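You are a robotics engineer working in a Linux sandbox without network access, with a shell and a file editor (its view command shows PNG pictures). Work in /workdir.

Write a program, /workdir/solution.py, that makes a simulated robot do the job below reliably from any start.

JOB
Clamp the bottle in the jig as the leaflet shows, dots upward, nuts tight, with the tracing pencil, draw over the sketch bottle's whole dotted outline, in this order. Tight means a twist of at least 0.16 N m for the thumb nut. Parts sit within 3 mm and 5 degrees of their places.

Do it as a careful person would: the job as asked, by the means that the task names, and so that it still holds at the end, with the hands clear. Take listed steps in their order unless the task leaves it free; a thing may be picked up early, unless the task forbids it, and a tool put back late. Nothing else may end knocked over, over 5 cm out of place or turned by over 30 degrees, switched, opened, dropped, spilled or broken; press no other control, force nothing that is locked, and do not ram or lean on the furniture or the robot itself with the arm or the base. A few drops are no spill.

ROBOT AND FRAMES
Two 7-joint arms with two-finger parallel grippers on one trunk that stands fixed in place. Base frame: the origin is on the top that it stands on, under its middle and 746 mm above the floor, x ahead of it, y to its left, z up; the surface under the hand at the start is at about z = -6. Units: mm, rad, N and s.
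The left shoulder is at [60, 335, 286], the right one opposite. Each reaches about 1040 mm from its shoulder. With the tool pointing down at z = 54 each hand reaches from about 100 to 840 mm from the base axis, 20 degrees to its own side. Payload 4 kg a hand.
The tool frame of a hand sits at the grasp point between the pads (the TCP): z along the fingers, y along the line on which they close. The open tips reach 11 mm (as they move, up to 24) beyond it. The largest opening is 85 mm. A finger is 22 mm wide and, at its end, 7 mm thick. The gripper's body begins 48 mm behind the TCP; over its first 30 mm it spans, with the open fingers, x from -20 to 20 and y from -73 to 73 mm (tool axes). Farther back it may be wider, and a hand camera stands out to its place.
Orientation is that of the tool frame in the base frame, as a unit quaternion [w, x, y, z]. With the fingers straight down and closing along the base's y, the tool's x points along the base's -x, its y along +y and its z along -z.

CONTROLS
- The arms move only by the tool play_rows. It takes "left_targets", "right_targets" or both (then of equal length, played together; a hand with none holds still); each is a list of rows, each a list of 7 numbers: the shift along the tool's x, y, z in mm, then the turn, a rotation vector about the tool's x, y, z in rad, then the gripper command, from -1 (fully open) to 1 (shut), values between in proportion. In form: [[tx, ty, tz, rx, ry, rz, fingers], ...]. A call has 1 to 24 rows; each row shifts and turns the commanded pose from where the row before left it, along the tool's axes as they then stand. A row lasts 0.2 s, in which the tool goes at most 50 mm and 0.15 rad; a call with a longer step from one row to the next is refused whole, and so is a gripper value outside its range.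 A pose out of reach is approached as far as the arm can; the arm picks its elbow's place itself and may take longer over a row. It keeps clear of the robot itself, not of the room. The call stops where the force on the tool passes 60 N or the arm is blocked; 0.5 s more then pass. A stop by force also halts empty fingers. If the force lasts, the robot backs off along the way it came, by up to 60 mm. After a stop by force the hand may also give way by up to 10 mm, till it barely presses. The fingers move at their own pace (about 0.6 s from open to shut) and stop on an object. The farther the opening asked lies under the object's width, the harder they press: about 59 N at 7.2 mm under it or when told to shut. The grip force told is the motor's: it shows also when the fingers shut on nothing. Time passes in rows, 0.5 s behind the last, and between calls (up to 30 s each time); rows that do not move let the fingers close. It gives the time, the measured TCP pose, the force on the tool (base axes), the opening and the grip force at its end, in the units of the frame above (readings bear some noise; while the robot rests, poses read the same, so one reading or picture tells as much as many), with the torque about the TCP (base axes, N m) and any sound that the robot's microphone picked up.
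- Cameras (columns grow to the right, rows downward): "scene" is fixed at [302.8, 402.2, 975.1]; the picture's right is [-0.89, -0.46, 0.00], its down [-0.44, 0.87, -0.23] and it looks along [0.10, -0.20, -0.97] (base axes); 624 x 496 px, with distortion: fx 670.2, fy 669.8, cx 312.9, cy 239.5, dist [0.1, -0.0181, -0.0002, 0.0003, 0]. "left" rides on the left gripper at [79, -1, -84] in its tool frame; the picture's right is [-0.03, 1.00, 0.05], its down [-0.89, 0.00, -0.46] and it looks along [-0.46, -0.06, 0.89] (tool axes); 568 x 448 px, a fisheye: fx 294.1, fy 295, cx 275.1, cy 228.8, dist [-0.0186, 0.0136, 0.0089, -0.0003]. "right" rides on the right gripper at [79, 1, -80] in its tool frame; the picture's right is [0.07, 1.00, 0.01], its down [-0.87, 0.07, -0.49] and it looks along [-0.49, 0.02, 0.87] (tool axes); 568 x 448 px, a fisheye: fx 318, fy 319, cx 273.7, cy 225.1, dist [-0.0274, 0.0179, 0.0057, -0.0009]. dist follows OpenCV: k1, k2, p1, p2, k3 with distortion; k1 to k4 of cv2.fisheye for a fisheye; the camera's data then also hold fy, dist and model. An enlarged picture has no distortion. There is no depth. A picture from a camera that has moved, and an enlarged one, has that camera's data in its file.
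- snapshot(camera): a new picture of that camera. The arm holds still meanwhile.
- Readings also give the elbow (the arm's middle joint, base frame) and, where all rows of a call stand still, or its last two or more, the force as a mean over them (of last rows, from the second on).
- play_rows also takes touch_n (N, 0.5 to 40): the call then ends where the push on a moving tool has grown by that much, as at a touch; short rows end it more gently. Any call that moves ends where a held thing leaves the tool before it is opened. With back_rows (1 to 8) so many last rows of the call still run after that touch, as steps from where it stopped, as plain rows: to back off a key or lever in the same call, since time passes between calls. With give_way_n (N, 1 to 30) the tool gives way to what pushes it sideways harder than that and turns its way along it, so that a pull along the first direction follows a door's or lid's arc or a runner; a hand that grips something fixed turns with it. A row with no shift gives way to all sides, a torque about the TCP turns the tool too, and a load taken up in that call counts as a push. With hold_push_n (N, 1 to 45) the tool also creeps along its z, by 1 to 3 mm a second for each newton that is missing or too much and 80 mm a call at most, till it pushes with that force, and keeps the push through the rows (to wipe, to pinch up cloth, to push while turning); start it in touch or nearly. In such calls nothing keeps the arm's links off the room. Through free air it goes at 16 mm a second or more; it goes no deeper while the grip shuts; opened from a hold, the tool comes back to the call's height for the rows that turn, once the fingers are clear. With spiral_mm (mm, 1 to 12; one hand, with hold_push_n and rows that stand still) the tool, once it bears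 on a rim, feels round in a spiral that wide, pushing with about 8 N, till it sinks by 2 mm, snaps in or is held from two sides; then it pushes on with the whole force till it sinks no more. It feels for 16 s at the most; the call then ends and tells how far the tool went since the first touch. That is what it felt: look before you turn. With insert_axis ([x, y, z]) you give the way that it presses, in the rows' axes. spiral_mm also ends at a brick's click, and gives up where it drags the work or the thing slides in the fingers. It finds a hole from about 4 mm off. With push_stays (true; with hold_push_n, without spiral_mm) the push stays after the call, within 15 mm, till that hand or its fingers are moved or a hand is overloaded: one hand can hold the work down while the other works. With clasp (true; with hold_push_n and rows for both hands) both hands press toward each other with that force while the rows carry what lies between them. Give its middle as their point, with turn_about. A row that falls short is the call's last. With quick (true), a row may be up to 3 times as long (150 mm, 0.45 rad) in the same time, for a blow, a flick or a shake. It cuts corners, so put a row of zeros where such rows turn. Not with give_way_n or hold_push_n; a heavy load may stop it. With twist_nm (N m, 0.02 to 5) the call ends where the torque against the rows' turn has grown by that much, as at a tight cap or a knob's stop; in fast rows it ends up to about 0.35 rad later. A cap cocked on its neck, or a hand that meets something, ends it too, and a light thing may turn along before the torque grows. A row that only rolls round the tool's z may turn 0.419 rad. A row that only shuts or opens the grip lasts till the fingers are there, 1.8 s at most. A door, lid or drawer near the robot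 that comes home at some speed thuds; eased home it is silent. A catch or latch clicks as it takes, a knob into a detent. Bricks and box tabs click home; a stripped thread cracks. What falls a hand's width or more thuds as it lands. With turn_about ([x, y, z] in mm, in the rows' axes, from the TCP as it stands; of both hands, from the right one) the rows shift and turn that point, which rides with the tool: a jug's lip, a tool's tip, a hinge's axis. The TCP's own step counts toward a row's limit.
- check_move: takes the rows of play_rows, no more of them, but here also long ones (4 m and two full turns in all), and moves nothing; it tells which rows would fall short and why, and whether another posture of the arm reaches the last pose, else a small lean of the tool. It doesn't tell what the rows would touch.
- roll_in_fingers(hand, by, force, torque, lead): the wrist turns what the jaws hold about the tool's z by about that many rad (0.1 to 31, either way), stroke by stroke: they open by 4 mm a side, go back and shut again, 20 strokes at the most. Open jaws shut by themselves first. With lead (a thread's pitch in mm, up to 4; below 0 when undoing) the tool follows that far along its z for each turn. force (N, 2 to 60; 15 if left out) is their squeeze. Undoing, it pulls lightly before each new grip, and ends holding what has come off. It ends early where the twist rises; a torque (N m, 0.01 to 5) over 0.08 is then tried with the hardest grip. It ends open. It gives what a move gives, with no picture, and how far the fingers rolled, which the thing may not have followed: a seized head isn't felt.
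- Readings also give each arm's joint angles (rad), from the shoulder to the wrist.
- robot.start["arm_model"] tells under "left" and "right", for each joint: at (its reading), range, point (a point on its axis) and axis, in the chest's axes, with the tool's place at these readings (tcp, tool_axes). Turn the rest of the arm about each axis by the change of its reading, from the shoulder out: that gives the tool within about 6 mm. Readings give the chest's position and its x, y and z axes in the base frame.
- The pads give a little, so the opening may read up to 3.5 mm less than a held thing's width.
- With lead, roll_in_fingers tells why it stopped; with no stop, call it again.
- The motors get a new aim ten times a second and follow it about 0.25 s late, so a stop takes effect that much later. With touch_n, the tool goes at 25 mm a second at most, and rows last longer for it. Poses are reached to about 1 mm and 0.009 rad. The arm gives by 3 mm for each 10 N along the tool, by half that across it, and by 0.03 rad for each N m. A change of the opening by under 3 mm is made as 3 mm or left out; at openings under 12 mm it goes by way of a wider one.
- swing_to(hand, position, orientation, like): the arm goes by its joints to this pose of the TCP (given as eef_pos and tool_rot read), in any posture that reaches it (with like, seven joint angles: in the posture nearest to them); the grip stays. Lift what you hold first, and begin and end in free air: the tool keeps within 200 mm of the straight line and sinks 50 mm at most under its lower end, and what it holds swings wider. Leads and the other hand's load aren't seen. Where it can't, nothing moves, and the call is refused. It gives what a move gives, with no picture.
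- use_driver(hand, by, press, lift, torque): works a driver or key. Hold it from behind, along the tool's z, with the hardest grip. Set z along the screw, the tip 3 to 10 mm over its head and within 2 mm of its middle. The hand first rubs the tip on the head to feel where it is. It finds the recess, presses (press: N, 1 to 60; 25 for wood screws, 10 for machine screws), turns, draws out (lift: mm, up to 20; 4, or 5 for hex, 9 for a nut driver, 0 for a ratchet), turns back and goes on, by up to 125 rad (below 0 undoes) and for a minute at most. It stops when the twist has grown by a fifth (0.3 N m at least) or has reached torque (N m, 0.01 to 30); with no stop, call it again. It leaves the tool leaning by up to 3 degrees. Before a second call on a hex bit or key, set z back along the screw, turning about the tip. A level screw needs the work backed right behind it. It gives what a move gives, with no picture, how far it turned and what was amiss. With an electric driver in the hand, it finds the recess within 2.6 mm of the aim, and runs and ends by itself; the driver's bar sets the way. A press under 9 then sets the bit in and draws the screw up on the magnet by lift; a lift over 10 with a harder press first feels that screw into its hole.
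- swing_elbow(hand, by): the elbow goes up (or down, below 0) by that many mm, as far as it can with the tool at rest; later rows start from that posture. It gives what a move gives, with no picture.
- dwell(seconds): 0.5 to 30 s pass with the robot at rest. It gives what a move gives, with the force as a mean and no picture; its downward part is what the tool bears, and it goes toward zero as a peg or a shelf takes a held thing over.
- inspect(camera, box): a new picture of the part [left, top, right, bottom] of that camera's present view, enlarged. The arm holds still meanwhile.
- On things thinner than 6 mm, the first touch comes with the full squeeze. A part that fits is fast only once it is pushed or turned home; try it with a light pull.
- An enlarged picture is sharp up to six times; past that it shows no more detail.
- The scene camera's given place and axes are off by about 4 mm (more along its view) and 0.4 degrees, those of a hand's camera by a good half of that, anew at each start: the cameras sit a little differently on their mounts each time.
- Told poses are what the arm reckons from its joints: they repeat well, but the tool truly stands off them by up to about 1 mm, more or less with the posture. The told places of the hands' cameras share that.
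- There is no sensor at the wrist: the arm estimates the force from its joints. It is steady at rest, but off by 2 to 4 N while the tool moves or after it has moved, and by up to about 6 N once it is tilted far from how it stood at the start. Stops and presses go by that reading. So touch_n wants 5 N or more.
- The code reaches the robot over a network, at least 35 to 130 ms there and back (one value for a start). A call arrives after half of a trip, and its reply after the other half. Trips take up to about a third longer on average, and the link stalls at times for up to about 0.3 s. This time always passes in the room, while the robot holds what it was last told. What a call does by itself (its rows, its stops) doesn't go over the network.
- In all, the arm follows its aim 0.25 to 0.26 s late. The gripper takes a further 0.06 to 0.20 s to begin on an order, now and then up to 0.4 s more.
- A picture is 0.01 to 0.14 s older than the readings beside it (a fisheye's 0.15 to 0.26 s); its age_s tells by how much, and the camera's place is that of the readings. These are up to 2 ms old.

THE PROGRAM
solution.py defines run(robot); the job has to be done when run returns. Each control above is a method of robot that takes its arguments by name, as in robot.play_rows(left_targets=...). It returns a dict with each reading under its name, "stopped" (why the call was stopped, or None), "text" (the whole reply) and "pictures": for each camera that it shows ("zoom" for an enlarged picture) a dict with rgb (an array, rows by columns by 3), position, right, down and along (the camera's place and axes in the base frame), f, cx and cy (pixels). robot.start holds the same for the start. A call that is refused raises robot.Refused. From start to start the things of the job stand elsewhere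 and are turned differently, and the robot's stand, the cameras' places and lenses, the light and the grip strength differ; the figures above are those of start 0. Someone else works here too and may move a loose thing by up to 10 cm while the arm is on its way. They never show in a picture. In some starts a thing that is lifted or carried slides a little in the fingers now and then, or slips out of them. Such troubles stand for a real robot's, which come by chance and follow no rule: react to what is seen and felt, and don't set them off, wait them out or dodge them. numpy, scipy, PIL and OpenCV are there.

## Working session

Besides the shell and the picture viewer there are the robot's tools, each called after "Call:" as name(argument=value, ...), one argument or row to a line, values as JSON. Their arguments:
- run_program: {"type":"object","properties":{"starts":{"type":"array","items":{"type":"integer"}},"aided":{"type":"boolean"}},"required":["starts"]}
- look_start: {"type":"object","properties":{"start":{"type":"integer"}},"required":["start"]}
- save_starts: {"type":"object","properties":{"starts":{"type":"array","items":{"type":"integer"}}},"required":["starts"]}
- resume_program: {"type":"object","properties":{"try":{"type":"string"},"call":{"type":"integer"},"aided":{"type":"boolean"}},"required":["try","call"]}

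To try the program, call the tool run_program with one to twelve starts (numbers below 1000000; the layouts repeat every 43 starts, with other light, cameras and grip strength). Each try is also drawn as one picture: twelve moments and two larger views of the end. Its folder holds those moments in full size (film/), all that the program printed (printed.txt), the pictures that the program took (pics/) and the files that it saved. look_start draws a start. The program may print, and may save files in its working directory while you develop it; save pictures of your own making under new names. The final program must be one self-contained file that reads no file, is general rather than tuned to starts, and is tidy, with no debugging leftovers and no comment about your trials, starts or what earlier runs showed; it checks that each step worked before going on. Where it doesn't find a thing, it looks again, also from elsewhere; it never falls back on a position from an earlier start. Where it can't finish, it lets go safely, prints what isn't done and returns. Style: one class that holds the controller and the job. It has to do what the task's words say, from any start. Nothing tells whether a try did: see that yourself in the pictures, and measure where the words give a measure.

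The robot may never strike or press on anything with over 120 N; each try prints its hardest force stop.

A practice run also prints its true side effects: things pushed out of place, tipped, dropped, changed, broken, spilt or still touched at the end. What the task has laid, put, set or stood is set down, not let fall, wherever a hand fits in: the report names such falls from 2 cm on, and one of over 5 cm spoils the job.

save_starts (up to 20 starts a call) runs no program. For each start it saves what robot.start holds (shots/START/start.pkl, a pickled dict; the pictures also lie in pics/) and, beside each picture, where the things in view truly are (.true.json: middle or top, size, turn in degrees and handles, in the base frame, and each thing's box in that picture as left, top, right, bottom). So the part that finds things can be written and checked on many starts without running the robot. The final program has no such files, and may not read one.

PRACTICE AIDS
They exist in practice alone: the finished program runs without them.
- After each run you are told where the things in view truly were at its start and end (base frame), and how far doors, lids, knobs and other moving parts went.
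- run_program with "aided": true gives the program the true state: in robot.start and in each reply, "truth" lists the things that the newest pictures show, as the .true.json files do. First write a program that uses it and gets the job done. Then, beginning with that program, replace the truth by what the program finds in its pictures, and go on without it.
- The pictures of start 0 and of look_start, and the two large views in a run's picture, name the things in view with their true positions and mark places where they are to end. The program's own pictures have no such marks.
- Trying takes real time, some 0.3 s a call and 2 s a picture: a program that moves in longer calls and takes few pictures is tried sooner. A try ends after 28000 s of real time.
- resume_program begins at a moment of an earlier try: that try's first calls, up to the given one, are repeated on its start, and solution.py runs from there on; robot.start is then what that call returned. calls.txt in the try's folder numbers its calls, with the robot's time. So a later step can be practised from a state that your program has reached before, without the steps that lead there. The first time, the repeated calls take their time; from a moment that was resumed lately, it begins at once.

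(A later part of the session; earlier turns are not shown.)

```bash
cd /workdir && cat src/h_look.py src/h_search.py src/k_steps.py src/z_run.py; cat dev/build.sh dev/x_job.py dev/ed.py
```

```text
    # ------------------------------------------------------------ close looks

    def bodies(self, without):
        """The solids and poses of the things that may screen another one."""
        poses = dict(self.poses, **{name: self.tool(hand) @ pose for hand, (name, pose) in self.held.items()})
        return [(SHAPES[name]["solids"], pose) for name, pose in poses.items() if name not in (without, REST)]

    def riders(self, name):
        """The things that move along with one."""
        held_by = HOLDERS.get(name)
        together = held_by in self.poses and name in self.poses and gap(self.poses[held_by], self.poses[name])[0] < 20
        return self.fitted if name == JIG else [held_by] if together else []

    def move_record(self, name, pose):
        """Notes a thing's new pose, and that of what has moved along."""
        change = pose @ inverse(self.poses.get(name, pose))
        for part in self.riders(name):
            if name == JIG or abs(pose[2, 3] - self.poses[name][2, 3]) < 8:
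                self.poses[part] = change @ self.poses[part]
        if name in HOLDERS:
            self.poses.setdefault(HOLDERS[name], pose @ shift(z=-PENCIL_IN_BLOCK * (name == PENCIL)))
        if name == JIG:
            self.table = pose[2, 3]
        self.poses[name] = pose

    def sight(self, hand, name, details=(), tilt=0.0):
        """Fits a thing close to where it is thought to be; tells whether it is there."""
        shape, others = SHAPES[name], self.bodies(name)
        view = self.enlarge(hand, carried(self.poses[name], shape["skin"]), 14)
        pose, support = fit_near(name, self.poses[name], view, others, 11, tilt) if view else (self.poses[name], 0)
        self.note("sight", name, round(support, 2), (inverse(self.poses[name]) @ pose)[:3, 3], np.degrees(rotation_vector(inverse(self.poses[name]) @ pose)))
        if support < 0.45:
            return False
        closer = self.enlarge(hand, carried(pose, details)) if len(details) else None
        if closer:
            pose, _ = refine_pose(shape, pose, [closer], pose @ shift(*np.mean(details, 0)), [0.5, 0.5, 0, 0, 0, 0.002],
                                  others, reaches=(1.0, 0.8))
        self.move_record(name, pose)
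        return True

    def watch(self, hand, name, details=()):
        """Looks at a thing till it is seen at rest; tells whether it is still about where it was thought to be."""
        first, last = self.poses[name], None
        for _ in range(6):
            self.rest(0.7)
            if not self.sight(hand, name, details if last is not None else ()):
                self.spoilt.append((hand, self.aims[hand]))
                self.search(name)
                if gap(first, self.poses[name])[0] > 14:
                    self.spoilt.clear()
                return False
            if last is not None and gap(last, self.poses[name])[0] < 1.0:
                break
            last = self.poses[name]
        return gap(first, self.poses[name])[0] < 14

    def look_down_on(self, point, distance=215.0, aside=15.0):
        """Brings a hand's camera over a point, which then lies by aside mm toward the fingers; gives that hand."""
        kit, options = self.kit_spheres(), []
        for hand, yaw, lean, share in itertools.product(HANDS, np.arange(12) * np.pi / 6, (0, 0.3), (1, 0.85)):
            tool = pointing_down(0, 0, 0, yaw) @ turn(lean * Y)
            wanted = shift(*(point + share * distance * Z - carried(tool, self.mounts[hand][:3, 3] - aside * X))) @ tool
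            tool = within_reach(self.arms[hand], wanted)
            margin = self.margin(hand, tool, self.opening(hand), kit)
            cost = 4 * (hand != self.busy) + 2 * gap(tool, self.aims[hand])[1] + 10 * lean - 30 * share + 0.3 * gap(tool, wanted)[0]
            options.append((margin - 200 * (margin < 0) - cost - self.doubt(hand, tool), hand, tool))
        _, hand, tool = max(options, key=lambda option: option[:2])
        self.travel(hand, tool)
        self.rest()
        return hand

    def measure_jig(self):
        """Measures the jig from above; gives the hand that looks at it."""
        for _ in range(3):
            hand = self.look_down_on(carried(self.poses[JIG], (-10, 0, BOTTLE_IN_JIG)), 250, 45)
            if self.watch(hand, JIG):
                return hand
        raise Trouble("the jig base isn't at rest")

    def nut_height(self, hand, name):
        """How far above the clamp bar a nut sits on its stud, or None if it isn't seen there."""
        shape, others = SHAPES[name], self.bodies(name)
        pose = self.poses[JIG] @ shift(STUD_X, HOLE_OFFSET * NUT_SIDES[name], NUT_IN_JIG + 4)
        view = self.enlarge(hand, carried(pose, shape["skin"]), 14)
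        if view:
            pose = search_pose(shape, pose, [view], pose, [0, 0, 9, 0, 0, 0], others)
            pose, support = refine_pose(shape, pose, [view], pose, [0.05, 0.05, 3, 0, 0, 0], others)
            self.note("nut", support, (inverse(self.poses[JIG]) @ pose)[:3, 3])
            if support > 0.4:
                self.poses[name] = pose
                return (pose - self.poses[JIG])[2, 3] - NUT_IN_JIG
        return None

    def check_hold(self, hand):
        if hand in self.held and self.opening(hand) < SHAPES[self.held[hand][0]]["width"] * 0.35:
            name, in_hand = self.held.pop(hand)
            self.lost[name] = self.tool(hand) @ in_hand
            raise Trouble(f"the {name} slipped out of the fingers")

    def fit_in_hand(self, hand, least=0.45):
        """Finds how the held thing sits in the fingers."""
        self.check_hold(hand)
        name, expected = self.held[hand]
        shape = SHAPES[name]
        view = self.enlarge(hand, carried(self.tool(hand) @ expected, shape["skin"]), 10)
        tool, fits = view["tool"], []
        small = name in (*NUTS, PENCIL)
        for spans in ([1.5, 0, 0 if small else 1.5, 0, 0.02, 0], [10, 0, 10, 0, 0.2, 0]):
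            pose = search_pose(shape, tool @ expected, [view], tool, spans)
            fits.append(refine_pose(shape, pose, [view], tool, [2, 1, 0.05 if small else 2, 0.01, 0.03, 0.01]))
        pose, support = fits[fits[1][1] > fits[0][1] + 0.08]
        self.note("in hand", name, [round(f[1], 2) for f in fits], (inverse(tool) @ pose)[:3, 3] - expected[:3, 3], np.degrees(rotation_vector(inverse(tool) @ pose @ inverse(expected))))
        if support < least:
            raise Trouble(f"the {name} doesn't sit in the fingers as it should")
        if support > 0.45:
            self.held[hand] = name, inverse(tool) @ pose

    # ------------------------------------------------------------ finding things

    def find_leaflet(self):
        """Finds the leaflet, which also tells where the walls are. Till then the hands only draw in and turn."""
        views = []
        for least in (0.55, 0.5, 0.4):
            views += [self.snapshot(camera) for camera in ("scene", *HANDS)]
            score, pose = spot_leaflet(views, self.table)
            self.note("leaflet", score, pose[:3, 3], np.degrees(yaw_of(pose)))
            if score > least:
                self.poses[LEAFLET] = pose @ shift(y=-6)
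                return
            for hand in HANDS:
                drawn_in = at_radius(self.arms[hand], at_height(self.aims[hand], 370), 300)
                self.move(hand, at_height(self.aims[hand], 370), touch_n=15)
                self.move(hand, drawn_in @ turn(-0.4 * self.arms[hand]["roll_sense"] * self.joints(hand)[6] * Z), touch_n=15)
            self.rest()
        raise Trouble("the leaflet isn't found")

    def is_vacant(self, name, pose):
        """Whether a thing can be at a pose: in nothing else, and off the table only if it has fallen onto something."""
        points = carried(pose, core(name))
        depths = {part: depth_in(SHAPES[part], carried(inverse(place), points)).max() for part, place in self.poses.items()
                  if part not in (name, LEAFLET, HOLDERS.get(name), *self.riders(name))}
        aloft = carried(pose, SHAPES[name]["skin"])[:, 2].min() > self.table + 17
        borne = name in self.lost and any(depth > -25 for part, depth in depths.items() if part not in NUTS)
        return (max(depths.values(), default=0) < 1 and (borne or not aloft)
                and in_work_area((inverse(self.poses[LEAFLET]) @ pose)[:3, 3]))

    def recognise(self, hand, name, poses, count):
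        """Of the first vacant poses, the one that enlarged views bear out best, with its support beyond chance."""
        shape, others, views, best = SHAPES[name], self.bodies(name), [], (None, 0.0)
        for pose in itertools.islice(filter(partial(self.is_vacant, name), poses), count):
            skin = carried(pose, shape["skin"])
            view = next((view for view in views if in_picture(view, project(view, skin)).all()), None)
            if view is None and len(views) < 4:
                view = self.enlarge(hand, skin, 20)
                views += [view] if view else []
            if view:
                pose, support = fit_near(name, pose, view, others, 5)
                edges = len(edge_profiles(shape, pose, [view], pose, 1, others)[0])
                self.note("  try", name, round(support, 2), edges, pose[:3, 3], pose[2, :3], view["file"])
                best = max(best, (pose, support - 2 / np.sqrt(edges + 1)), key=lambda fit: fit[1])
        return best

    def identify(self, view, name, middle, upsets):
        """Looks for a thing round a middle in a hand's view; tells whether it was found."""
        view, poses, best = dict(view, screens=self.bodies(name)), [], (None, 0.0)
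        for upset in range(upsets + 1):
            poses = poses[:2] + list(itertools.islice(spot(name, upset, view, middle, (260, 180, 90)[upset]), 60))
            if upset >= min(upsets, 1):
                best = max(best, self.recognise(view["camera"], name, poses, (3, 12, 40)[upset]), key=lambda fit: fit[1])
            if best[1] > 0.6:
                break
        self.note("identify", name, round(best[1], 2))
        if best[1] > 0.49:
            self.move_record(name, best[0])
            self.lost.pop(name, None)
        return best[1] > 0.49

    def search(self, *names):
        """Looks for things from one place after another, each time where they are likeliest to be."""
        area = grid(np.arange(-640, 660, 40), np.arange(-640, 160, 40), [0])
        area = area[in_work_area(area)]
        chance = 0.05 + (np.abs(area[:, :2] - [15, -270]) < [450, 240]).all(1)
        area, missing = carried(at_height(self.poses[LEAFLET], self.table), area), list(names)
        last, spoilt = self.lost.get(names[0], self.poses.get(names[0])), list(self.spoilt)
        if last is not None:
            chance += 3000 * np.exp(-norm(area[:, :2] - last[:2, 3]) / 45)
        for look in range(16):
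            if look == 6:
                chance += self.hints(missing[0], area) * chance.sum()
            middle = area[(np.exp(-(cdist(area, area) / 190) ** 2) @ chance).argmax()]
            chance *= 1 - 0.5 * (norm(area - middle) < 130)
            try:
                view = self.snapshot(self.look_down_on(middle, 380, 90))
            except Trouble:
                continue
            finally:
                self.spoilt.append((self.busy, self.last_goal))
            self.note("look", self.busy, middle, view["file"])
            self.calibrate(self.busy)
            missing = [name for name in missing if not self.identify(view, name, middle, 2 if name in self.lost else int(look > 7))]
            if not missing:
                self.spoilt = spoilt
                return
            clear = np.mean([in_sight(view, area[None] + offset)[0][0] for offset in grid((-40, 40), (-40, 40), [0])], 0)
            chance *= 1 - 0.92 * clear ** 2 * (np.abs(area - middle).max(1) < 230)
        raise Trouble(f"the {missing[0]} isn't found")

    def hints(self, name, area):
        """Which points of the area lie by something that the scene camera might take for a thing."""
        view = self.snapshot("scene")
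        poses = [pose for upset in (0, 1) for pose in
                 itertools.islice(filter(partial(self.is_vacant, name), spot(name, upset, view, area.mean(0), 600)), 2)]
        return sum(norm(area - pose[:3, 3]) < 60 for pose in poses)

    def survey(self):
        """Finds the leaflet, the kit and the table's height."""
        for hand in HANDS:
            self.calibrate(hand)
        if LEAFLET not in self.poses:
            self.find_leaflet()
        missing = [name for name in KIT if name not in self.poses]
        if missing:
            self.search(*missing)
        self.measure_jig()
        for name in KIT:
            usual = self.table + stances(name, 0)[0][0][2, 3]
            if abs(self.poses[name][2, 3] - usual) < 8:
                self.move_record(name, at_height(self.poses[name], usual))

    # ------------------------------------------------------------ the whole job

    def recover(self):
        """After trouble, notes what has left the fingers and gets both hands up into free air."""
        self.rest(1.5)
        for hand in HANDS:
            with suppress(Trouble):
                self.check_hold(hand)
            self.aims[hand] = self.tool(hand)
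            low = self.table + 150 - self.aims[hand][2, 3]
            if low > 0:
                self.rise(hand, low, 8)

    def attempt(self, step, tries=8):
        """Carries a step out, trying other ways after trouble; gives the last trouble if none worked."""
        self.spoilt.clear()
        for _ in range(tries):
            try:
                step()
                return None
            except (Trouble, self.robot.Refused) as trouble:
                reason = str(trouble)
                self.note("TROUBLE", reason)
            if self.busy:
                self.spoilt.append((self.busy, self.last_goal))
            self.recover()
        return reason

    def steps(self):
        yield "finding the kit", self.survey
        for name in (BELLY_CHOCK, NECK_CHOCK, BOTTLE, BAR, *NUTS):
            yield f"fitting the {name}", partial(self.mount, name)
            if name == BOTTLE:
                yield "turning the dots upward", self.align_bottle
        for name in NUTS:
            yield f"tightening the {name}", partial(self.screw, name)
        yield "tracing the outline", self.draw
        yield "putting the pencil back", self.put_pencil_back
        yield "checking the bottle", partial(self.align_bottle, 2.5, 0.07)

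    def put_away(self):
        """Sets down whatever the hands hold."""
        for hand, (name, _) in list(self.held.items()):
            if name == PENCIL and len(self.spoilt) < 2:
                self.put_pencil_back()
                continue
            pose = resting(name, rotation_vector(self.tool(hand) @ self.held[hand][1]))
            places = [flat_pose(*spot, self.table, yaw) @ pose for spot in self.free_spots(name) for yaw in np.arange(8) * np.pi / 4]
            plan = self.plan(name, None, [], places)
            if "hand" in plan:
                self.set_down(hand, plan["place"])

    def stand_clear(self):
        for hand in HANDS:
            if self.tool(hand)[2, 3] < self.table + 220:
                self.travel(hand, within_reach(self.arms[hand], at_height(self.aims[hand], self.table + 240)))

    def run(self):
        steps = list(self.steps())
        for index, (_, step) in enumerate(steps):
            reason = self.attempt(step)
            if reason:
                self.attempt(self.put_away)
                print(f"Stopped, as {reason}. Not done: " + ", ".join(title for title, _ in steps[index:]) + ".")
                break
        else:
            print("The bottle is clamped, its outline is traced and the pencil is back in its block.")
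        self.attempt(self.stand_clear, 2)


def run(robot):
    SketchingJob(robot).run()
#!/bin/sh
# build.sh [experiment.py]: library + experiment, or the plain program
cd /workdir
if [ -n "$1" ]; then cat $(ls src/*.py | grep -v z_run) dev/exp_head.py "$1" > solution.py; else cat src/*.py > solution.py; fi
python3 -m py_compile solution.py && rm -rf __pycache__
class Late(Exception):pass
class Job(Noted):
    def attempt(s,step,tries=4):return super().attempt(step,tries)
    def rest(s,*a):
        if s.reading['time']>2300 and not getattr(s,'late',0):s.late=1;raise Late()
        super().rest(*a)
    def steps(s):
        for title,step in super().steps():
            def go(title=title,step=step):
                s.note('STEP',title,round(s.reading['time']))
                if not s.spoilt and title in('fitting the belly chock','tightening the first thumb nut','tracing the outline'):save_state(s,title[:3]+'.pkl')
                step()
            yield title,go
    def recover(s):
        s.ntr=getattr(s,'ntr',0)+1
        if s.ntr<5:save_state(s,f'trouble{s.ntr}.pkl')
        super().recover()
def run(robot):
    import traceback
    robot=Spy(robot);j=Job(robot)
    try:j.run()
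    except Exception:r=traceback.format_exc();robot.note('CRASH',r);print('CRASH',r[-100:])
    j.late=1;save_state(j,'end.pkl')
def edit(p,*pairs):
    p='/workdir/'+p;s=open(p).read()
    for a,b in pairs:
        assert a in s,(p,a);s=s.replace(a,b,1)
    open(p,'w').write(s)
def between(p,a,b,new):
    p='/workdir/'+p;s=open(p).read();i=s.index(a);k=s.index(b,i+1) if b else len(s);open(p,'w').write(s[:i]+new+s[k:])
```

```bash
cd /workdir && cat src/i_job.py
```

```text
    # ------------------------------------------------------------ taking and setting down

    def settle(self, hand, goal, within=0.3):
        """Moves to a goal close by. The joints stick in very small moves, so it backs off before each correction."""
        for _ in range(5):
            self.move(hand, goal, 12)
            self.rest()
            if norm((goal - self.tool(hand))[:3, 3] * [1, 1, 0.4]) < within:
                return
            self.move(hand, shift(1.2, 1.2, 2) @ goal)
        self.move(hand, goal)

    def wriggle(self, hand, width, force=8.0):
        """Presses the held thing down in a small spiral till it slips on."""
        self.play(hand, [[0.0] * 6 + [self.grips[hand]]] * 2, hold_push_n=force, spiral_mm=width,
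                  insert_axis=[float(v) for v in -self.tool(hand)[2, :3]])
        self.aims[hand] = self.tool(hand)

    def feel(self, hand, goal, force=10.0):
        """Moves slowly toward a goal till something is touched; gives how far above the goal the tool ends."""
        self.move(hand, goal, 4, touch_n=force)
        return self.tool(hand)[2, 3] - goal[2, 3]

    def rise(self, hand, height, step=15.0):
        self.move(hand, within_reach(self.arms[hand], shift(z=height) @ self.aims[hand], 4), step)

    def grasp(self, name, plan):
        """Shuts the fingers on a thing as planned, unless it turns out to have moved; tells which."""
        hand, grip, width = plan["hand"], plan["grip"], plan["width"]
        self.set_fingers(hand, width + plan["gape"])
        self.travel(hand, within_reach(self.arms[hand], drawn_back(self.poses[name] @ grip)))
        if not self.watch(hand, name):
            return False
        goal = self.poses[name] @ grip
        for pose in (goal @ shift(z=-45), goal):
            self.feel(hand, pose)
            if gap(self.tool(hand), pose)[0] > 3.5:
                self.move(hand, self.tool(hand) @ shift(z=-50), 10)
                raise Trouble(f"something is in the way of the {name}")
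        self.settle(hand, goal, 0.35 if name in NUTS else 0.8)
        self.set_fingers(hand, 0)
        self.rest()
        if abs(self.opening(hand) - width) > 3:
            self.set_fingers(hand, width + plan["gape"])
            self.rise(hand, 60)
            raise Trouble(f"the fingers missed the {name}")
        return True

    def take(self, name, plan):
        hand = plan["hand"]
        if self.grasp(name, plan):
            self.held[hand] = name, inverse(self.tool(hand)) @ self.poses.pop(name)
            self.rise(hand, 45 if name in HOLDERS else 25, 6)
            self.check_hold(hand)

    def fetch(self, name, planner):
        """Gets a thing into a hand in a grip that the planner can use, by way of other places if need be; gives the plan."""
        for _ in range(14):
            if name in self.lost:
                self.search(name)
            hand, plan = self.holder(name), planner()
            if hand and "hand" in plan:
                return plan
            if "hand" not in plan:
                plan = self.plan_relay(name)
                self.note("relay", name, plan["merit"], plan.get("place", np.eye(4))[:3, 2:].T.ravel())
            self.note("plan", name, plan["merit"], plan.get("hand"), plan.get("gape"))
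            if "hand" not in plan:
                self.shift_jig(planner)
            elif not hand:
                self.take(name, plan)
            elif name == PENCIL:
                self.put_pencil_back()
            else:
                self.set_down(hand, plan["place"])
        raise Trouble(f"the {name} couldn't be picked up")

    def set_down(self, hand, place):
        self.travel(hand, shift(z=25) @ place @ inverse(self.held[hand][1]))
        self.fit_in_hand(hand, 0)
        self.feel(hand, shift(z=-12) @ place @ inverse(self.held[hand][1]), 6)
        self.let_go(hand)

    def shift_jig(self, planner):
        """Slides the jig by its end stop a little way out of a tight spot, if possible to where the planner finds a way."""
        def ease(pose):
            ends = carried(pose, grid((STUD_X, STOP_X), (-HOLE_OFFSET, HOLE_OFFSET), [0]))[:, :2]
            spans = cdist(ends, [(0, 0), *[arm["shoulder"][:2] for arm in self.arms.values()]])
            return min(spans.min(), 1000 - spans[:, 1:].min(1).max(), 1200 - spans.max())

        start, around = self.poses[JIG], self.kit_spheres(without=[JIG, *self.fitted])
        places = [start @ flat_pose(*spot, yaw) for spot in circle(0 * Z, 42, 12)[:, :3] for yaw in (0, -0.2, 0.2, -0.4, 0.4)]
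        places = [place for place in sorted(places, key=ease, reverse=True) if solid_clearance(SHAPES[JIG]["solids"], place, around) > 8]
        plans = (self.plan(JIG, start, SHAPES[JIG]["grips"], [place], touched=self.fitted) for place in places)
        chosen = None
        for plan in itertools.islice((plan for plan in plans if "hand" in plan), 8):
            self.move_record(JIG, plan["place"])
            works = "hand" in planner()
            self.move_record(JIG, start)
            if works or chosen is None and ease(plan["place"]) > ease(start) + 15 and ease(start) < 250:
                chosen = plan
            if works:
                break
        if chosen is None:
            raise Trouble("there is no room for the hands")
        self.note("shift", JIG, ease(start), works)
        if self.grasp(JIG, chosen):
            hand = chosen["hand"]
            self.move(hand, chosen["place"] @ chosen["grip"], 3, 0.03, pressing=True)
            self.move_record(JIG, at_height(level(self.tool(hand) @ inverse(chosen["grip"])), self.table))
            self.set_fingers(hand, chosen["width"] + chosen["gape"])
            self.rise(hand, 70)
            self.measure_jig()

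    def let_go(self, hand, clear=60.0):
        self.check_hold(hand)
        name, in_hand = self.held.pop(hand)
        self.poses[name] = self.tool(hand) @ in_hand
        self.set_fingers(hand, self.opening(hand) + 10)
        self.rise(hand, clear, 10)

    def holding_at(self, hand, seat):
        """The tool pose that brings the held thing to a pose in the jig's frame."""
        return self.poses[JIG] @ seat @ inverse(self.held[hand][1])

    def bring_over(self, hand, seat, height, details=()):
        """Measures the jig and the held thing, and brings that to the height above the table, over its seat."""
        over, bottom = at_height(seat, height), SHAPES[self.held[hand][0]]["skin"][:, 2].min()
        for _ in range(3):
            tool = self.holding_at(hand, at_height(seat, max(height + 35, STUD_TOP + 15 - bottom)))
            rooms = partial(self.rooms, hand, kit=self.kit_spheres(), neighbour=self.other_arm(hand)[:1])
            lookouts = [within_reach(self.arms[hand], tool @ shift(y=y)) for y in (-40, 40, -20, 20, 0)]
            self.travel(hand, max(lookouts, key=lambda pose: min(12, *rooms(pose)) - self.doubt(hand, pose, 10)))
            if self.watch(hand, JIG, details):
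                break
        else:
            raise Trouble("the jig base isn't at rest")
        self.fit_in_hand(hand)
        above = self.holding_at(hand, over)
        self.move(hand, within_reach(self.arms[hand], at_height(above, self.aims[hand][2, 3] - 10)), 20)
        self.feel(hand, shift(z=8) @ above)
        self.fit_in_hand(hand)
        self.settle(hand, self.holding_at(hand, over))

    # ------------------------------------------------------------ building the jig

    def mount(self, name):
        """Sets a chock, the bottle, the clamp bar or a nut in its place."""
        if name in self.fitted:
            return
        if name in self.lost and self.is_seated(self.measure_jig(), name):
            return
        plan = self.fetch(name, partial(self.plan_seat, name))
        hand, seat = plan["hand"], inverse(self.poses[JIG]) @ plan["place"]
        entry = {BELLY_CHOCK: PEG_TOP, BOTTLE: BOTTLE_IN_JIG + 22}.get(name, STUD_TOP)
        sides = [NUT_SIDES[name]] if name in NUTS else [] if name == BOTTLE else [-1, 1]
        for _ in range(3):
            self.bring_over(hand, seat, entry + 4, [(seat[0, 3], side * HOLE_OFFSET, z) for side in sides for z in (entry - 16, entry)])
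            if self.lower(hand, self.holding_at(hand, seat)):
                break
            self.move(hand, self.holding_at(hand, at_height(seat, entry + 15)), 4, touch_n=25)
        else:
            raise Trouble(f"the {name} doesn't go into its place")
        if name == BOTTLE:
            self.rise(hand, 1.5)
            self.move(hand, nudged(self.aims[hand], self.poses[JIG], [3, 0, 0, 0, 0, 0]), 1, pressing=True, touch_n=15)
        self.let_go(hand, 85)
        self.lost[name] = self.poses[name]
        if not (self.watch(hand, JIG) and self.is_seated(hand, name) or self.is_seated(self.measure_jig(), name)):
            raise Trouble(f"the {name} doesn't sit in its place")

    def is_seated(self, hand, name):
        """Looks whether a part sits in its place in the jig, and notes it as fitted or as lost."""
        seat = self.poses[name] = self.seats(name)[0][0]
        if name in NUTS:
            height = self.nut_height(hand, name)
            seated = height is not None and height < THREAD_TOP - NUT_IN_JIG + 3.5
        else:
            seated = self.sight(hand, name, tilt=0.03) and np.less(gap(seat, self.poses[name]), (7 if name == BOTTLE else 2.7, 0.07)).all()
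        if seated:
            self.fitted.append(name)
        del (self.lost if seated else self.poses)[name]
        return seated

    def lower(self, hand, goal):
        """Lowers the held thing onto its seat, easing it over edges that catch; tells whether it got there."""
        left, before = self.feel(hand, shift(z=-3) @ goal, 8) - 3, np.inf
        self.check_hold(hand)
        while 3.5 < left < before - 2:
            self.wriggle(hand, 1.5)
            self.check_hold(hand)
            left, before = (self.tool(hand) - goal)[2, 3], left
        self.note("left", left, self.force(hand))
        return left <= 3.5

    def press_on(self, hand, goal):
        """Feels for the work with shut fingers, and presses straight down on it; tells whether it was there."""
        idle = self.force(hand)
        if self.feel(hand, shift(z=-6) @ goal, 8) >= 10:
            return False
        for _ in range(4):
            lack = HOLDING_PUSH * Z + idle - self.force(hand)
            self.move(hand, shift(*-lack.clip(-12, 12) * [0.1, 0.1, 0.35]) @ self.aims[hand], 3, pressing=True)
        return (self.force(hand) - idle)[2] > HOLDING_PUSH / 2

    def grip_bottle(self, hand, goal, width):
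        if self.move(hand, goal, 4, touch_n=10):
            return False
        self.settle(hand, goal)
        self.set_fingers(hand, 0)
        self.move(hand, shift(z=-1.5) @ self.aims[hand], pressing=True)
        return abs(self.opening(hand) - width) < 5

    @contextmanager
    def holding(self, hand, holds):
        """Holds the work meanwhile: the base is so light that it turns with a nut, and the bottle follows the pencil."""
        for _, hold, width in holds:
            goal, opening = self.poses[JIG] @ hold, width and width + 12
            if abs(self.opening(hand) - opening) > 2:
                self.set_fingers(hand, opening)
            start, way = self.aims[hand], self.route(hand, drawn_back(goal), effort=60)
            if not way:
                continue
            self.drive(hand, way)
            try:
                self.move(hand, near_hold(goal, width), 10, touch_n=10)
                if self.grip_bottle(hand, goal, width) if width else self.press_on(hand, goal):
                    self.note("hold", self.force(hand), (self.tool(hand) - goal)[:3, 3], self.opening(hand))
                    yield
                    return
            finally:
                if width:
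                    self.set_fingers(hand, opening)
                self.move(hand, near_hold(goal, width), 4)
                self.drive(hand, [*straight(self.aims[hand], way[-1], 15), *way[-2::-1], start])
        raise Trouble("the work can't be held still")

    def twist(self, hand):
        """The last joint's angle, and the torque about the upright that the arm reads there."""
        return self.joints(hand)[6], self.reading[hand + "_torque"][2]

    def reach_nut(self, hand, name, stroke):
        goal = self.poses[JIG] @ stroke[0]
        self.set_fingers(hand, 36)
        if any(self.feel(hand, shift(z=height) @ goal) > 3 for height in (22, 0)):
            raise Trouble(f"something is in the way of the {name}")
        self.settle(hand, goal)

    def grip_nut(self, hand, name, first, opening):
        self.set_fingers(hand, 36)
        self.move(hand, first)
        self.straighten(hand, 130)
        self.set_fingers(hand, opening)
        if abs(self.opening(hand) - SHAPES[name]["width"]) > 2.5:
            raise Trouble(f"the {name} isn't between the fingers")

    def run_down(self, hand, name, stroke, angle):
        """Turns a loose nut by up to an angle, or till it resists twice in a row."""
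        first, last = self.poses[JIG] @ stroke[0], shift(z=-0.8) @ self.poses[JIG] @ stroke[-1]
        stops = 0
        while angle > gap(first, last)[1] and stops < 2:
            self.grip_nut(hand, name, first, 19)
            stops = stops + 1 if self.move(hand, last, pressing=True, twist_nm=0.7) else 0
            angle -= gap(first, self.tool(hand))[1]
        self.note("run down", angle, stops)
        self.set_fingers(hand, 36)

    def tighten(self, hand, name, stroke):
        """Turns a nut in small steps till it resists well over TIGHT; gives that twist.

        The arm's torque reading depends on the wrist's angle, so a stroke with open fingers gives its zero.
        """
        first = self.poses[JIG] @ stroke[0]
        steps = straight(first, self.poses[JIG] @ stroke[-1], 30, 0.101)
        idle, twists = [], []
        for pose in steps:
            self.move(hand, pose)
            idle.append(self.twist(hand))
        self.note("idle", np.array(idle).T)
        while len(twists) < 200:
            self.grip_nut(hand, name, first, 0)
            for pose in steps:
                self.move(hand, pose, pressing=True)
                angle, torque = self.twist(hand)
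                twists.append(torque - np.interp(angle, *np.transpose(sorted(idle))))
                for count, share in ((4, 1.8), (12, 1.25)):
                    if len(twists) >= count and np.mean(twists[-count:]) > share * TIGHT:
                        self.note("twists", np.array(twists))
                        return np.mean(twists[-count:])
        self.note("twists", np.array(twists))
        raise Trouble(f"the {name} doesn't come tight")

    def screw(self, name):
        """Runs a nut down its stud and tightens it."""
        plan = self.plan_screwing(name)
        if "hand" not in plan:
            self.shift_jig(partial(self.plan_screwing, name))
            raise Trouble(f"there is no room to turn the {name}")
        hand, stroke = plan["hand"], plan["poses"]
        self.note("screw", hand, plan["merit"], len(stroke), plan["holds"][0][1][:3, 3])
        self.set_fingers(hand, 44)
        self.travel(hand, within_reach(self.arms[hand], shift(z=75) @ self.poses[JIG] @ stroke[0]))
        self.make_way(other(hand), swept(self.arms[hand], [self.poses[JIG] @ pose for pose in stroke]), 70)
        if not self.watch(hand, JIG):
            raise Trouble("the jig has moved")
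        loose = self.nut_height(hand, name)
        if loose is None:
            raise Trouble(f"the {name} isn't seen on its stud")
        self.reach_nut(hand, name, stroke)
        self.move(hand, self.poses[JIG] @ stroke[len(stroke) // 2])
        self.straighten(hand, 30)
        with self.holding(other(hand), plan["holds"]):
            try:
                self.run_down(hand, name, stroke, 2 * np.pi * (min(loose, THREAD_TOP - NUT_IN_JIG) - 0.7) / LEAD)
                twist = self.tighten(hand, name, stroke[2:7] if len(stroke) > 5 else stroke)
            finally:
                self.set_fingers(hand, 36)
                self.rise(hand, 20)
                self.move(hand, shift(z=20) @ self.poses[JIG] @ stroke[len(stroke) // 2])
        self.rise(hand, 55)
        self.note("tight", twist, self.nut_height(hand, name))
```

```bash
cd /workdir && cat src/j_draw.py
```

```text
    # ------------------------------------------------------------ the bottle's dots

    def dots_view(self, hand):
        corners = on_bottle(np.array(list(itertools.product((-3, 64), (-28, 0, 28)))))
        view = self.enlarge(hand, carried(self.poses[BOTTLE], corners), 5)
        if view is None:
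            raise Trouble("the bottle is out of sight")
        self.note("skin", view["file"])
        return view

    def study_bottle(self):
        """Measures the bottle in the jig, with its frame turned to the dots; gives their spots, or None if not all show."""
        for _ in range(3):
            self.poses[BOTTLE] = self.poses[JIG] @ shift(z=BOTTLE_IN_JIG)
            hand = self.look_down_on(carried(self.poses[BOTTLE], (25, 0, BELLY_RADIUS)))
            if self.watch(hand, JIG) and self.sight(hand, BOTTLE):
                break
        else:
            raise Trouble("the bottle isn't seen in the jig")
        skin = unrolled(self.dots_view(hand), self.poses[BOTTLE])
        self.keep_skin(skin)
        spots = blue_dots(skin)
        dots = closed_loop(spots) if 5 < len(spots) < 120 else spots[:0]
        around = dots[:, 1].mean() if len(dots) > 5 else 2 * BELLY_RADIUS
        self.poses[BOTTLE] = self.poses[BOTTLE] @ turn(-around / BELLY_RADIUS * X)
        self.note("bottle", len(dots), self.bottle_offsets()[0].round(1), np.degrees(self.bottle_offsets()[1]).round(1))
        whole = len(dots) > 30 and norm(dots - np.roll(dots, 1, 0)).max() < 10
        return dots - [0, around] if whole else None

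    def bottle_offsets(self):
        """How far the bottle lies short of the end stop, and how far its dots are turned from the top."""
        pose = inverse(self.poses[JIG]) @ self.poses[BOTTLE]
        return STOP_X - BOTTLE_BODY[-1][0] - pose[0, 3], rotation_vector(pose)[0]

    def align_bottle(self, short=1.2, askew=0.04):
        """Turns the dots up and slides the bottle to the end stop, unless it lies that well; gives the dots' spots."""
        for _ in range(14):
            dots = self.study_bottle()
            offset, roll = self.bottle_offsets()
            if dots is not None and offset < short and abs(roll) < askew:
                return dots
            short, askew = min(short + 0.3, 2.5), min(askew + 0.01, 0.075)
            self.turn_bottle(offset + 1.2, -roll)
        raise Trouble("the bottle doesn't lie with its dots upward")

    def turn_bottle(self, slide, roll):
        around, first, options = self.kit_spheres(without=[JIG, *self.fitted]), level(self.poses[BOTTLE]), []
        for hand, (cost, grip, _), most in itertools.product(HANDS, SHAPES[BOTTLE]["grips"], (0.8, 0.4, 0.2)):
            last = first @ shift(x=slide) @ turn(np.clip(roll, -most, most) * X)
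            if abs(grip[0, 3] - 12) < 5 and abs((last @ grip)[2, 1]) < 0.42:
                margin = min(self.approach_margin(hand, pose @ grip, 66, around, 60) for pose in (first, last))
                cost += 3 * (hand != self.busy) + 50 * max(0, abs(roll) - most) + 1000 * (margin < 0)
                options.append((margin - cost - self.doubt(hand, first @ grip), hand, first @ grip, last @ grip))
        merit, hand, start, goal = max(options, key=lambda option: option[0])
        if merit < -500:
            raise Trouble("the bottle is out of reach")
        self.set_fingers(hand, 66)
        self.travel(hand, shift(z=60) @ start)
        if self.feel(hand, start) > 3:
            raise Trouble("something is in the way of the bottle")
        self.settle(hand, start)
        self.set_fingers(hand, SHAPES[BOTTLE]["width"] - 3)
        self.move(hand, goal, 2, 0.04, pressing=True, touch_n=15)
        self.set_fingers(hand, 66)
        self.rise(hand, 60, 10)

    # ------------------------------------------------------------ drawing

    def tip(self, hand):
        """Where the pencil's tip is, in the bottle's frame."""
        return (inverse(self.poses[BOTTLE]) @ self.tool(hand) @ self.held[hand][1])[:3, 3]

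    def tip_to(self, hand, point):
        """The tool pose that brings the pencil's tip to a point in the bottle's frame."""
        now = (self.aims[hand] @ self.held[hand][1])[:3, 3]
        return shift(*(carried(self.poses[BOTTLE], point) - now)) @ self.aims[hand]

    def find_tip(self, hand, point):
        """Holds the pencil before a point of the bottle, and notes how it has swivelled in the fingers."""
        in_hand, eye = self.held[hand][1], self.mounts[hand][:3, 3]
        self.move(hand, self.tip_to(hand, point) @ shift(*18 * unit(eye - in_hand[:3, 3])), 15)
        self.rest()
        self.check_hold(hand)
        view = self.enlarge(hand, (self.tool(hand) @ in_hand)[:3, 3], 11)
        pixel = lead_tip(view, view["tool"] @ in_hand)
        self.note("tip", view["file"], pixel)
        if pixel is None:
            raise Trouble("the pencil's tip isn't seen")
        pivot = carried(in_hand, PENCIL_PIVOT * Z)
        axes = pivot - eye - np.outer(np.arange(140, 210, 0.1), sight_lines(view, pixel) @ view["tool"][:3, :3])
        swivel = np.cross(in_hand[:3, 2], unit(axes[np.abs(norm(axes) - PENCIL_PIVOT).argmin()]))
        self.held[hand] = PENCIL, nudged(in_hand, shift(*pivot), np.append(0 * Z, swivel))

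    def register(self, hand, dots):
        """Finds from pictures where the dots and the pencil's tip are; gives how far off they were."""
        bottle, tip = self.poses[BOTTLE], self.held[hand][1][:3, 3]
        ends = on_bottle(np.array([(dots[:, 0].min(), 0), (dots[:, 0].max(), 0)]))
        self.find_tip(hand, ends[(carried(bottle, ends) @ self.aims[hand][:3, 0]).argmin()])
        pose = follow_dots(self.dots_view(hand), bottle, dots)
        if pose is None:
            raise Trouble("the dots aren't where they were")
        self.poses[BOTTLE] = pose
        change = carried(pose - bottle, ends) - self.aims[hand][:3, :3] @ (self.held[hand][1][:3, 3] - tip)
        self.note("register", change.ravel(), self.held[hand][1][:3, 3], np.multiply(self.bottle_offsets(), [1, 57.3]))
        return norm(change[:, :2]).max()

    def touch_down(self, hand, spot, height):
        """Lowers the pencil onto a spot, from a height that covers all doubt; gives the force read in the air.

        The touch also tells how far the tip is from the camera.
        """
        outward = outward_at(spot)
        self.move(hand, self.tip_to(hand, on_bottle(spot) + (height + 3) * outward), 15)
        self.move(hand, self.tip_to(hand, on_bottle(spot) + height * outward))
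        up, forces = self.poses[BOTTLE][:3, :3] @ outward, [self.force(hand)]
        for _ in range(int(5 * height + 8)):
            self.move(hand, shift(*-0.4 * up) @ self.aims[hand], pressing=True)
            self.check_hold(hand)
            forces.append(self.force(hand))
            idle = np.median(forces[-10:-2] or forces[:1], axis=0)
            if min((forces[-2:] - idle) @ up) > 1.6:
                self.note("touch", np.round(forces @ up, 1), skin_height(self.tip(hand)).round(1))
                sight = unit((self.held[hand][1] - self.mounts[hand])[:3, 3])
                deeper = skin_height(self.tip(hand)) / -(up @ self.aims[hand][:3, :3] @ sight)
                self.held[hand] = PENCIL, shift(*deeper * sight) @ self.held[hand][1]
                return idle
        raise Trouble("the pencil doesn't touch the bottle")

    def trace(self, hand, path, wanted):
        """Draws along a path of close spots till it ends or the tip sticks; gives the spots drawn along, and the rest.

        The arm is springy and the tip drags behind its aim, so each step pulls the tip toward a spot a little ahead.
        """
        bottle, idle = self.poses[BOTTLE], self.touch_down(hand, path[0], 2.0)
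        axis = (inverse(bottle) @ self.aims[hand] @ self.held[hand][1])[:3, 2]
        give = SIDE_GIVE * np.eye(3) + (END_GIVE - SIDE_GIVE) * np.outer(axis, axis)
        push, drag, felt, left, drawn = 0.8 * wanted, 0.6 * wanted, [wanted], [np.inf] * 4, []
        while True:
            tip = self.tip(hand)
            path = path[norm(path[:30] - spot_under(tip)).argmin():]
            left.append(len(path))
            if len(path) <= 9 or left[-5] - len(path) < 4:
                break
            outward = outward_at(path[8])
            goal = on_bottle(path[8]) + skin_height(tip) * outward
            onward = unit(goal - tip)
            stopped = self.move(hand, self.tip_to(hand, goal + give @ (drag * onward - push * outward)), 1.2, pressing=True)
            felt.append((self.force(hand) - idle) @ bottle[:3, :3] @ outward)
            if stopped or felt[-1] > 15 or norm(self.tip(hand) - on_bottle(path[8])) > 5:
                break
            if np.mean(felt[-2:]) > 1:
                drawn += list(np.linspace(spot_under(tip), spot_under(self.tip(hand)), 10))
            push = np.clip(push + 0.35 * np.clip(wanted - felt[-1], -3, 3), 0, 9)
            drag = np.clip(drag + 0.4 * (goal - self.tip(hand)) @ onward / SIDE_GIVE, 0, 6)
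        self.note("trace", len(path), np.round(felt, 1))
        self.move(hand, self.tip_to(hand, self.tip(hand) + 5 * outward_at(path[0])))
        return drawn, path[5:]

    def draw_stroke(self, hand, path, wanted):
        """Draws along a path, lifting the tip over whatever it sticks on; gives the spots drawn along."""
        spots = []
        for _ in range(6):
            drawn, path = self.trace(hand, path, wanted)
            spots += drawn
            if len(path) <= 9:
                return np.reshape(spots, (-1, 2))
        raise Trouble("the pencil doesn't follow the outline")

    def trace_outline(self, hand, dots):
        """Goes over the outline twice, once the bottle lies still, and again where a stroke may have missed it.

        On the bottle's sides the round tip bears with its inner flank, so the strokes are spread a little.
        """
        loop = evenly(dots, 0.25)
        blank = np.ones(len(loop), bool)
        self.register(hand, dots)
        self.touch_down(hand, loop[loop[:, 0].argmin()], 6)
        self.rise(hand, 16)
        for _ in range(6):
            if self.register(hand, dots) < 0.6:
                break
            self.rest(12)
        for count, stroke in enumerate(downhill_strokes(loop) * 5):
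            if count < 8 or blank[stroke[10:-16]].any():
                spread = [1, 1.02 + 0.04 * (count // 4 % 2)]
                drawn = self.draw_stroke(hand, loop[stroke] * spread, PENCIL_PUSH + (count >= 8)) / spread
                self.note("miss", np.percentile([0, *cdist(drawn, loop).min(1)], [50, 90, 100]))
                self.rise(hand, 12)
                if self.register(hand, dots) < 1.6:
                    blank &= cdist(loop, drawn).min(1, initial=np.inf) > 1.5
                self.note("blank", blank.sum())
        if blank.any():
            raise Trouble("a part of the outline isn't drawn over")

    def plan_pencil(self):
        """The best way to draw with the pencil, and to take it for that."""
        best = dict(merit=-np.inf)
        for hand in [self.holder(PENCIL)] if self.holder(PENCIL) else HANDS:
            plan = self.plan_seat(PENCIL, hands=[hand])
            if plan["merit"] > best["merit"]:
                drawing = self.plan_drawing(hand, plan["grip"])
                best = max(best, {**plan, **drawing, "merit": plan["merit"] + drawing["merit"] - 30}, key=lambda option: option["merit"])
        return best

    def draw(self):
        """Traces the dotted outline with the pencil, while the other hand keeps the bottle from rolling."""
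        self.put_pencil_back()
        dots = self.align_bottle()
        plan = self.fetch(PENCIL, self.plan_pencil)
        hand = plan["hand"]
        self.note("draw", hand, plan["merit"], plan["poses"][0][:3, 2], plan["holds"][0][1][:3, 2], plan["holds"][0][1][:3, 3], plan["holds"][0][2])
        self.make_way(other(hand), swept(self.arms[hand], [self.poses[JIG] @ pose for pose in plan["poses"]]))
        self.travel(hand, self.poses[JIG] @ plan["poses"][-1])
        if not self.watch(hand, JIG):
            raise Trouble("the jig has moved")
        with self.holding(other(hand), plan["holds"]):
            try:
                self.trace_outline(hand, dots)
            except Trouble:
                if hand in self.held:
                    self.rise(hand, 16)
                    self.register(hand, dots)
                raise
            finally:
                self.rise(hand, 15, 8)
                self.move(hand, self.poses[JIG] @ plan["poses"][-1], 10)

    def look_at_tip(self, hand):
        plan = self.plan(PENCIL, None, [], *self.seats(PENCIL), [JIG, *self.fitted])
        if "hand" in plan:
            self.travel(hand, shift(z=35) @ plan["place"] @ plan["grip"])
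            self.find_tip(hand, on_bottle(np.array([33.0, 0.0])))

    def put_pencil_back(self):
        """Stands the pencil in its block, wherever it is."""
        for _ in range(8):
            if PENCIL in self.lost:
                self.search(PENCIL)
            if self.riders(PENCIL):
                return
            hand, plan = self.holder(PENCIL), self.plan_relay(PENCIL)
            if "hand" not in plan:
                break
            if not hand:
                self.take(PENCIL, plan)
                continue
            seat = inverse(self.poses[PENCIL_BLOCK]) @ plan["place"] @ plan["grip"]
            self.travel(hand, within_reach(self.arms[hand], shift(z=65) @ self.poses[PENCIL_BLOCK] @ seat))
            if self.watch(hand, PENCIL_BLOCK):
                goal = self.poses[PENCIL_BLOCK] @ seat
                self.feel(hand, shift(z=39) @ goal, 6)
                self.settle(hand, shift(z=39) @ goal)
                if self.feel(hand, goal, 6) < 14:
                    self.let_go(hand, 85)
                    self.watch(hand, PENCIL)
                else:
                    self.rise(hand, 45)
                    self.look_at_tip(hand)
        raise Trouble("the pencil doesn't go into its block")
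```

```bash
cd /workdir/dev && export OMP_NUM_THREADS=1 && cp -r ../src /tmp/src_ctx10a && cat s.sh notes.sh joints.py why.py exp_head.py && ./notes.sh 040_start303 "try|sight" 150 | head -70
```

```text
#!/bin/sh
python3 /workdir/dev/show.py "$@" | sed 's/  */ /g; s/ # / /; s/\[ /[/g; s/play_r //; s/seconds=//; s/stopped in row//'
#!/bin/sh
# notes.sh RUN [exclude-regex] [width]
python3 /workdir/dev/show.py $1 -n | sed 's/  */ /g; s/ # / /; s/\[ /[/g' | grep -v "${2:-zzzz}" | cut -c1-${3:-200}
import json,glob,sys,numpy as np
np.set_printoptions(precision=2,suppress=True,linewidth=200)
for d in sorted(glob.glob('/workdir/runs/%s*'%sys.argv[1])):
    L=[e for e in map(json.loads,open(d+'/spy.jsonl')) if 'r' in e and 'left_joint angles' in e['r']]
    print(d[-3:],*[np.abs([e['r'][h+'_joint angles'] for e in L]).max(0)[[0,2,4,6]] for h in('left','right')],sum(any('out of reach' in k for k in e['r']) for e in L if e['call']=='play_rows'))
    if '-v' in sys.argv:
      for a,b in zip(L,L[1:]):
        if b['call']=='swing_elbow':
            h=b['kw']['hand'];q=np.array(a['r'][h+'_joint angles'])
            if abs(q[2])>.8:print('   ',b['n'],round(b['kw']['by']),q[:3],np.array(b['r'][h+'_joint angles'])[:3])
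from kin import *
def rooms(j,hand,tool,alone=True):
    arm,kit=j.arms[hand],j.kit_spheres();nb=j.other_arm(hand)[:1 if alone else None];name,ih=j.held.get(hand,(None,None));st=posture(arm,tool)
    return np.array([clearance(arm,tool,j.opening(hand),kit),solid_clearance(SHAPES[name]['solids'],tool@ih,np.vstack([kit,nb])) if name else 80,25+j.wall_room(st),spheres_gap(arm_spheres(arm,tool,st['elbow']),nb)-8,10*st['spare'],500*(arm['limits'][6]-abs(st['roll']))]).round()
class Why(Blind):
    def route(s,h,g,alone=False,**k):
        t=time.time();w=super().route(h,g,alone,**k)
        if not w and not k:print('NOWAY',h,'alone' if alone else 'both','start',rooms(s,h,s.aims[h],alone),'goal',rooms(s,h,g,alone),g[:3,3],'%.1fs'%(time.time()-t))
        return w
    def dump(s):pass
def blind(f,cls=Why):
    st=pickle.load(open('/workdir/runs/'+f,'rb'));R=Kin(0);R.start=st.pop('start');st.pop('x');j=R.j=cls.__new__(cls);vars(j).update(st);j.robot=R
    R.r=dict(j.reading);R.r['stopped']=None;j.log=[];j.info=[];j.step='x';return j
if __name__=='__main__':
    j=blind('039_start276/trouble1.pkl');print(j.attempt(lambda:j.turn_bottle(1,.06),2),j.log,j.robot.worst)
    j=blind('039_start294/trouble1.pkl');print(j.attempt(lambda:j.mount(BOTTLE),2),j.log,j.robot.worst)


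import sys, pickle
sys.path.insert(0, '/workdir/dev')
from spy import Spy
np.set_printoptions(precision=2, suppress=True, linewidth=200)
import lay
def layout_of(start):
    tr=start['truth']
    def key(t):return (t['name'],round(t['centre'][0]),round(t['centre'][1]))
    def score(i):
        T=lay.truth(i);return sum(any(t['name']==u['name'] and abs(np.subtract(t['centre'][:2],u['centre'][:2])).max()<3 for u in T) for t in tr)
    return max(range(43),key=score)
def true_pose(t):
    x,y,z=t['centre'];a=np.radians(t['yaw']);n=t['name'];f=t['foot_top_z'][0]
    if n=='sketch bottle':return flat_pose(x,y,z,a-np.pi/2)
    if n in('belly chock','neck chock','clamp bar'):return flat_pose(x,y,f,a+np.pi/2)
    return flat_pose(x,y,f,a)
def set_truth(j,T):
    nuts=list(NUTS)
    for t in T:
        n=t['name'];P=true_pose(t)
        if n=='thumb nut':
            if nuts:j.poses[nuts.pop(0)]=P
        elif n=='sketching leaflet':j.poses[LEAFLET]=P@shift(0,-t['size'][1]/2)
        elif n in SHAPES and n!=REST:j.poses[n]=P
    if BOTTLE in j.poses:j.poses[REST]=j.poses[BOTTLE]
    if PENCIL in j.poses:j.poses.setdefault(PENCIL_BLOCK,j.poses[PENCIL]@shift(z=-12))
    j.table=j.poses[JIG][2,3]
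def resumed(cls,robot,run):
    st=pickle.load(open(f'/workdir/runs/{run}','rb'));j=cls.__new__(cls);now=robot.start
    robot.start=st.pop('start');x=st.pop('x');vars(j).update(st);j.robot=robot;j.rest()
    j.aims={h:j.tool(h) for h in HANDS};return j,x
def save_state(j,name,x=None):
    j.rest();j.robot.note('saved',name);pickle.dump({k:v for k,v in vars(j).items() if k not in('robot',)}|{'start':j.robot.start,'x':x},open(name,'wb'))
class Noted(SketchingJob):
    def note(s,*a):s.robot.note(*a)
    def keep_skin(s,skin):
        s.nskin=getattr(s,'nskin',0)+1;cv2.imwrite(f'skin{s.nskin}.png',(skin[...,::-1]*200).clip(0,255).astype(np.uint8))
class Aided(Noted):
    def search(s,name):
        s.rest(2);s.robot.snapshot(camera='scene');T=list(s.robot.truth);s.robot.snapshot(camera=s.busy);T+=s.robot.truth
        c=[true_pose(t) for t in T if t['name'] in name];s.note('search',name,len(c))
        s.move_record(name,min(c,key=lambda P:norm(P[:3,3]-s.poses[name][:3,3])))
0 STEP finding the kit 0
2 calibrate left 0.9909073803165998
4 calibrate right 0.8100807525128115
7 leaflet 0.6830607652664185 [478. -8. -6.] -102.00000000000003
11 look left [189.93 12.34 -6. ] pics/012_left.png
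12 try jig base 0.88 653 [180.51 -76.72 -7.03] [0. 0. 1.] pics/013_zoom.png
12 try jig base 0.87 653 [180.51 -76.73 -7.02] [0. 0. 1.] pics/013_zoom.png
13 try jig base 0.21 634 [148.39 6.9 -3.36] [0. 0. 1.] pics/014_zoom.png
13 identify jig base 0.8
13 identify sketch bottle 0.0
13 identify tracing pencil 0.0
13 identify clamp bar 0.0
14 try neck chock 0.87 432 [95.11 204.5 -7.05] [0. 0. 1.] pics/015_zoom.png
15 try neck chock 0.25 422 [293.5 173.91 -8.2 ] [0. -0. 1.] pics/016_zoom.png
15 try neck chock 0.32 432 [98.57 203.54 -7.32] [0. -0. 1.] pics/015_zoom.png
15 identify neck chock 0.77
16 try belly chock 0.86 397 [300.2 181.15 -6.1 ] [-0. 0. 1.] pics/017_zoom.png
17 try belly chock 0.0 272 [88.57 -38.09 -9.3 ] [0. 0. 1.] pics/018_zoom.png
18 try belly chock 0.02 320 [77.55 4.56 -6.13] [-0. 0. 1.] pics/019_zoom.png
18 identify belly chock 0.76
19 try first thumb nut 0.94 150 [372.78 -8.91 -6. ] [-0. -0. 1.] pics/021_zoom.png
20 try first thumb nut 0.06 136 [75.63 -10.02 -6. ] [0. 0. 1.] pics/022_zoom.png
20 identify first thumb nut 0.77
21 try second thumb nut 0.03 127 [75.87 -7.27 -6. ] [0. 0. 1.] pics/023_zoom.png
21 identify second thumb nut 0.0
29 look left [256.47 325.34 -6. ] pics/033_left.png
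30 try sketch bottle 0.27 306 [492.06 114.67 33.22] [0. -0. 1.] pics/034_zoom.png
30 identify sketch bottle 0.16
30 identify tracing pencil 0.0
30 identify clamp bar 0.0
31 try second thumb nut 0.9 151 [467.19 212.07 -6. ] [-0. 0. 1.] pics/035_zoom.png
32 try second thumb nut 0.75 32 [78.38 151.44 -6. ] [-0. 0. 1.] pics/037_zoom.png
32 identify second thumb nut 0.74
40 look right [288.22 -294.81 -6. ] pics/046_right.png
42 calibrate right 0.620350677822936
43 try sketch bottle 0.95 243 [245.58 -375.08 34.67] [0. -0. 1.] pics/050_zoom.png
43 try sketch bottle 0.95 243 [245.58 -375.08 34.69] [0. 0. 1.] pics/050_zoom.png
44 try sketch bottle 0.16 266 [211.32 -381.99 35.78] [0. -0. 1.] pics/051_zoom.png
44 identify sketch bottle 0.82
45 try tracing pencil 0.77 262 [385.27 -203.64 6. ] [-0. -0. 1.] pics/052_zoom.png
45 try tracing pencil 0.77 262 [385.27 -203.64 6. ] [-0. -0. 1.] pics/052_zoom.png
45 identify tracing pencil 0.65
45 identify clamp bar 0.0
55 look left [33.43 45.6 -6. ] pics/064_left.png
55 identify clamp bar 0.0
61 look left [499.54 314.57 -6. ] pics/072_left.png
61 identify clamp bar 0.0
69 look right [393.88 9.88 -6. ] pics/082_right.png
71 calibrate right 0.6203454939740796
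71 identify clamp bar 0.0
76 look left [116.59 436.86 -6. ] pics/090_left.png
76 identify clamp bar 0.0
80 TROUBLE the clamp bar isn't found
81 saved trouble1.pkl
82 STEP finding the kit 111
84 calibrate right 0.7310771035333201
92 look left [278.96 238.78 -7.03] pics/109_left.png
92 identify clamp bar 0.0
102 look right [226.6 -199.93 -7.03] pics/121_right.png
104 calibrate right 0.8101669024886131
104 identify clamp bar 0.0
113 look left [421.29 331.2 -7.03] pics/134_left.png
113 identify clamp bar 0.0
123 TROUBLE the clamp bar isn't found
124 saved trouble2.pkl
125 STEP finding the kit 173
127 calibrate right 0.6203681199450263
131 look right [189.93 12.34 -7.03] pics/154_right.png
133 calibrate right 0.6203943090143765
133 identify clamp bar 0.0
```

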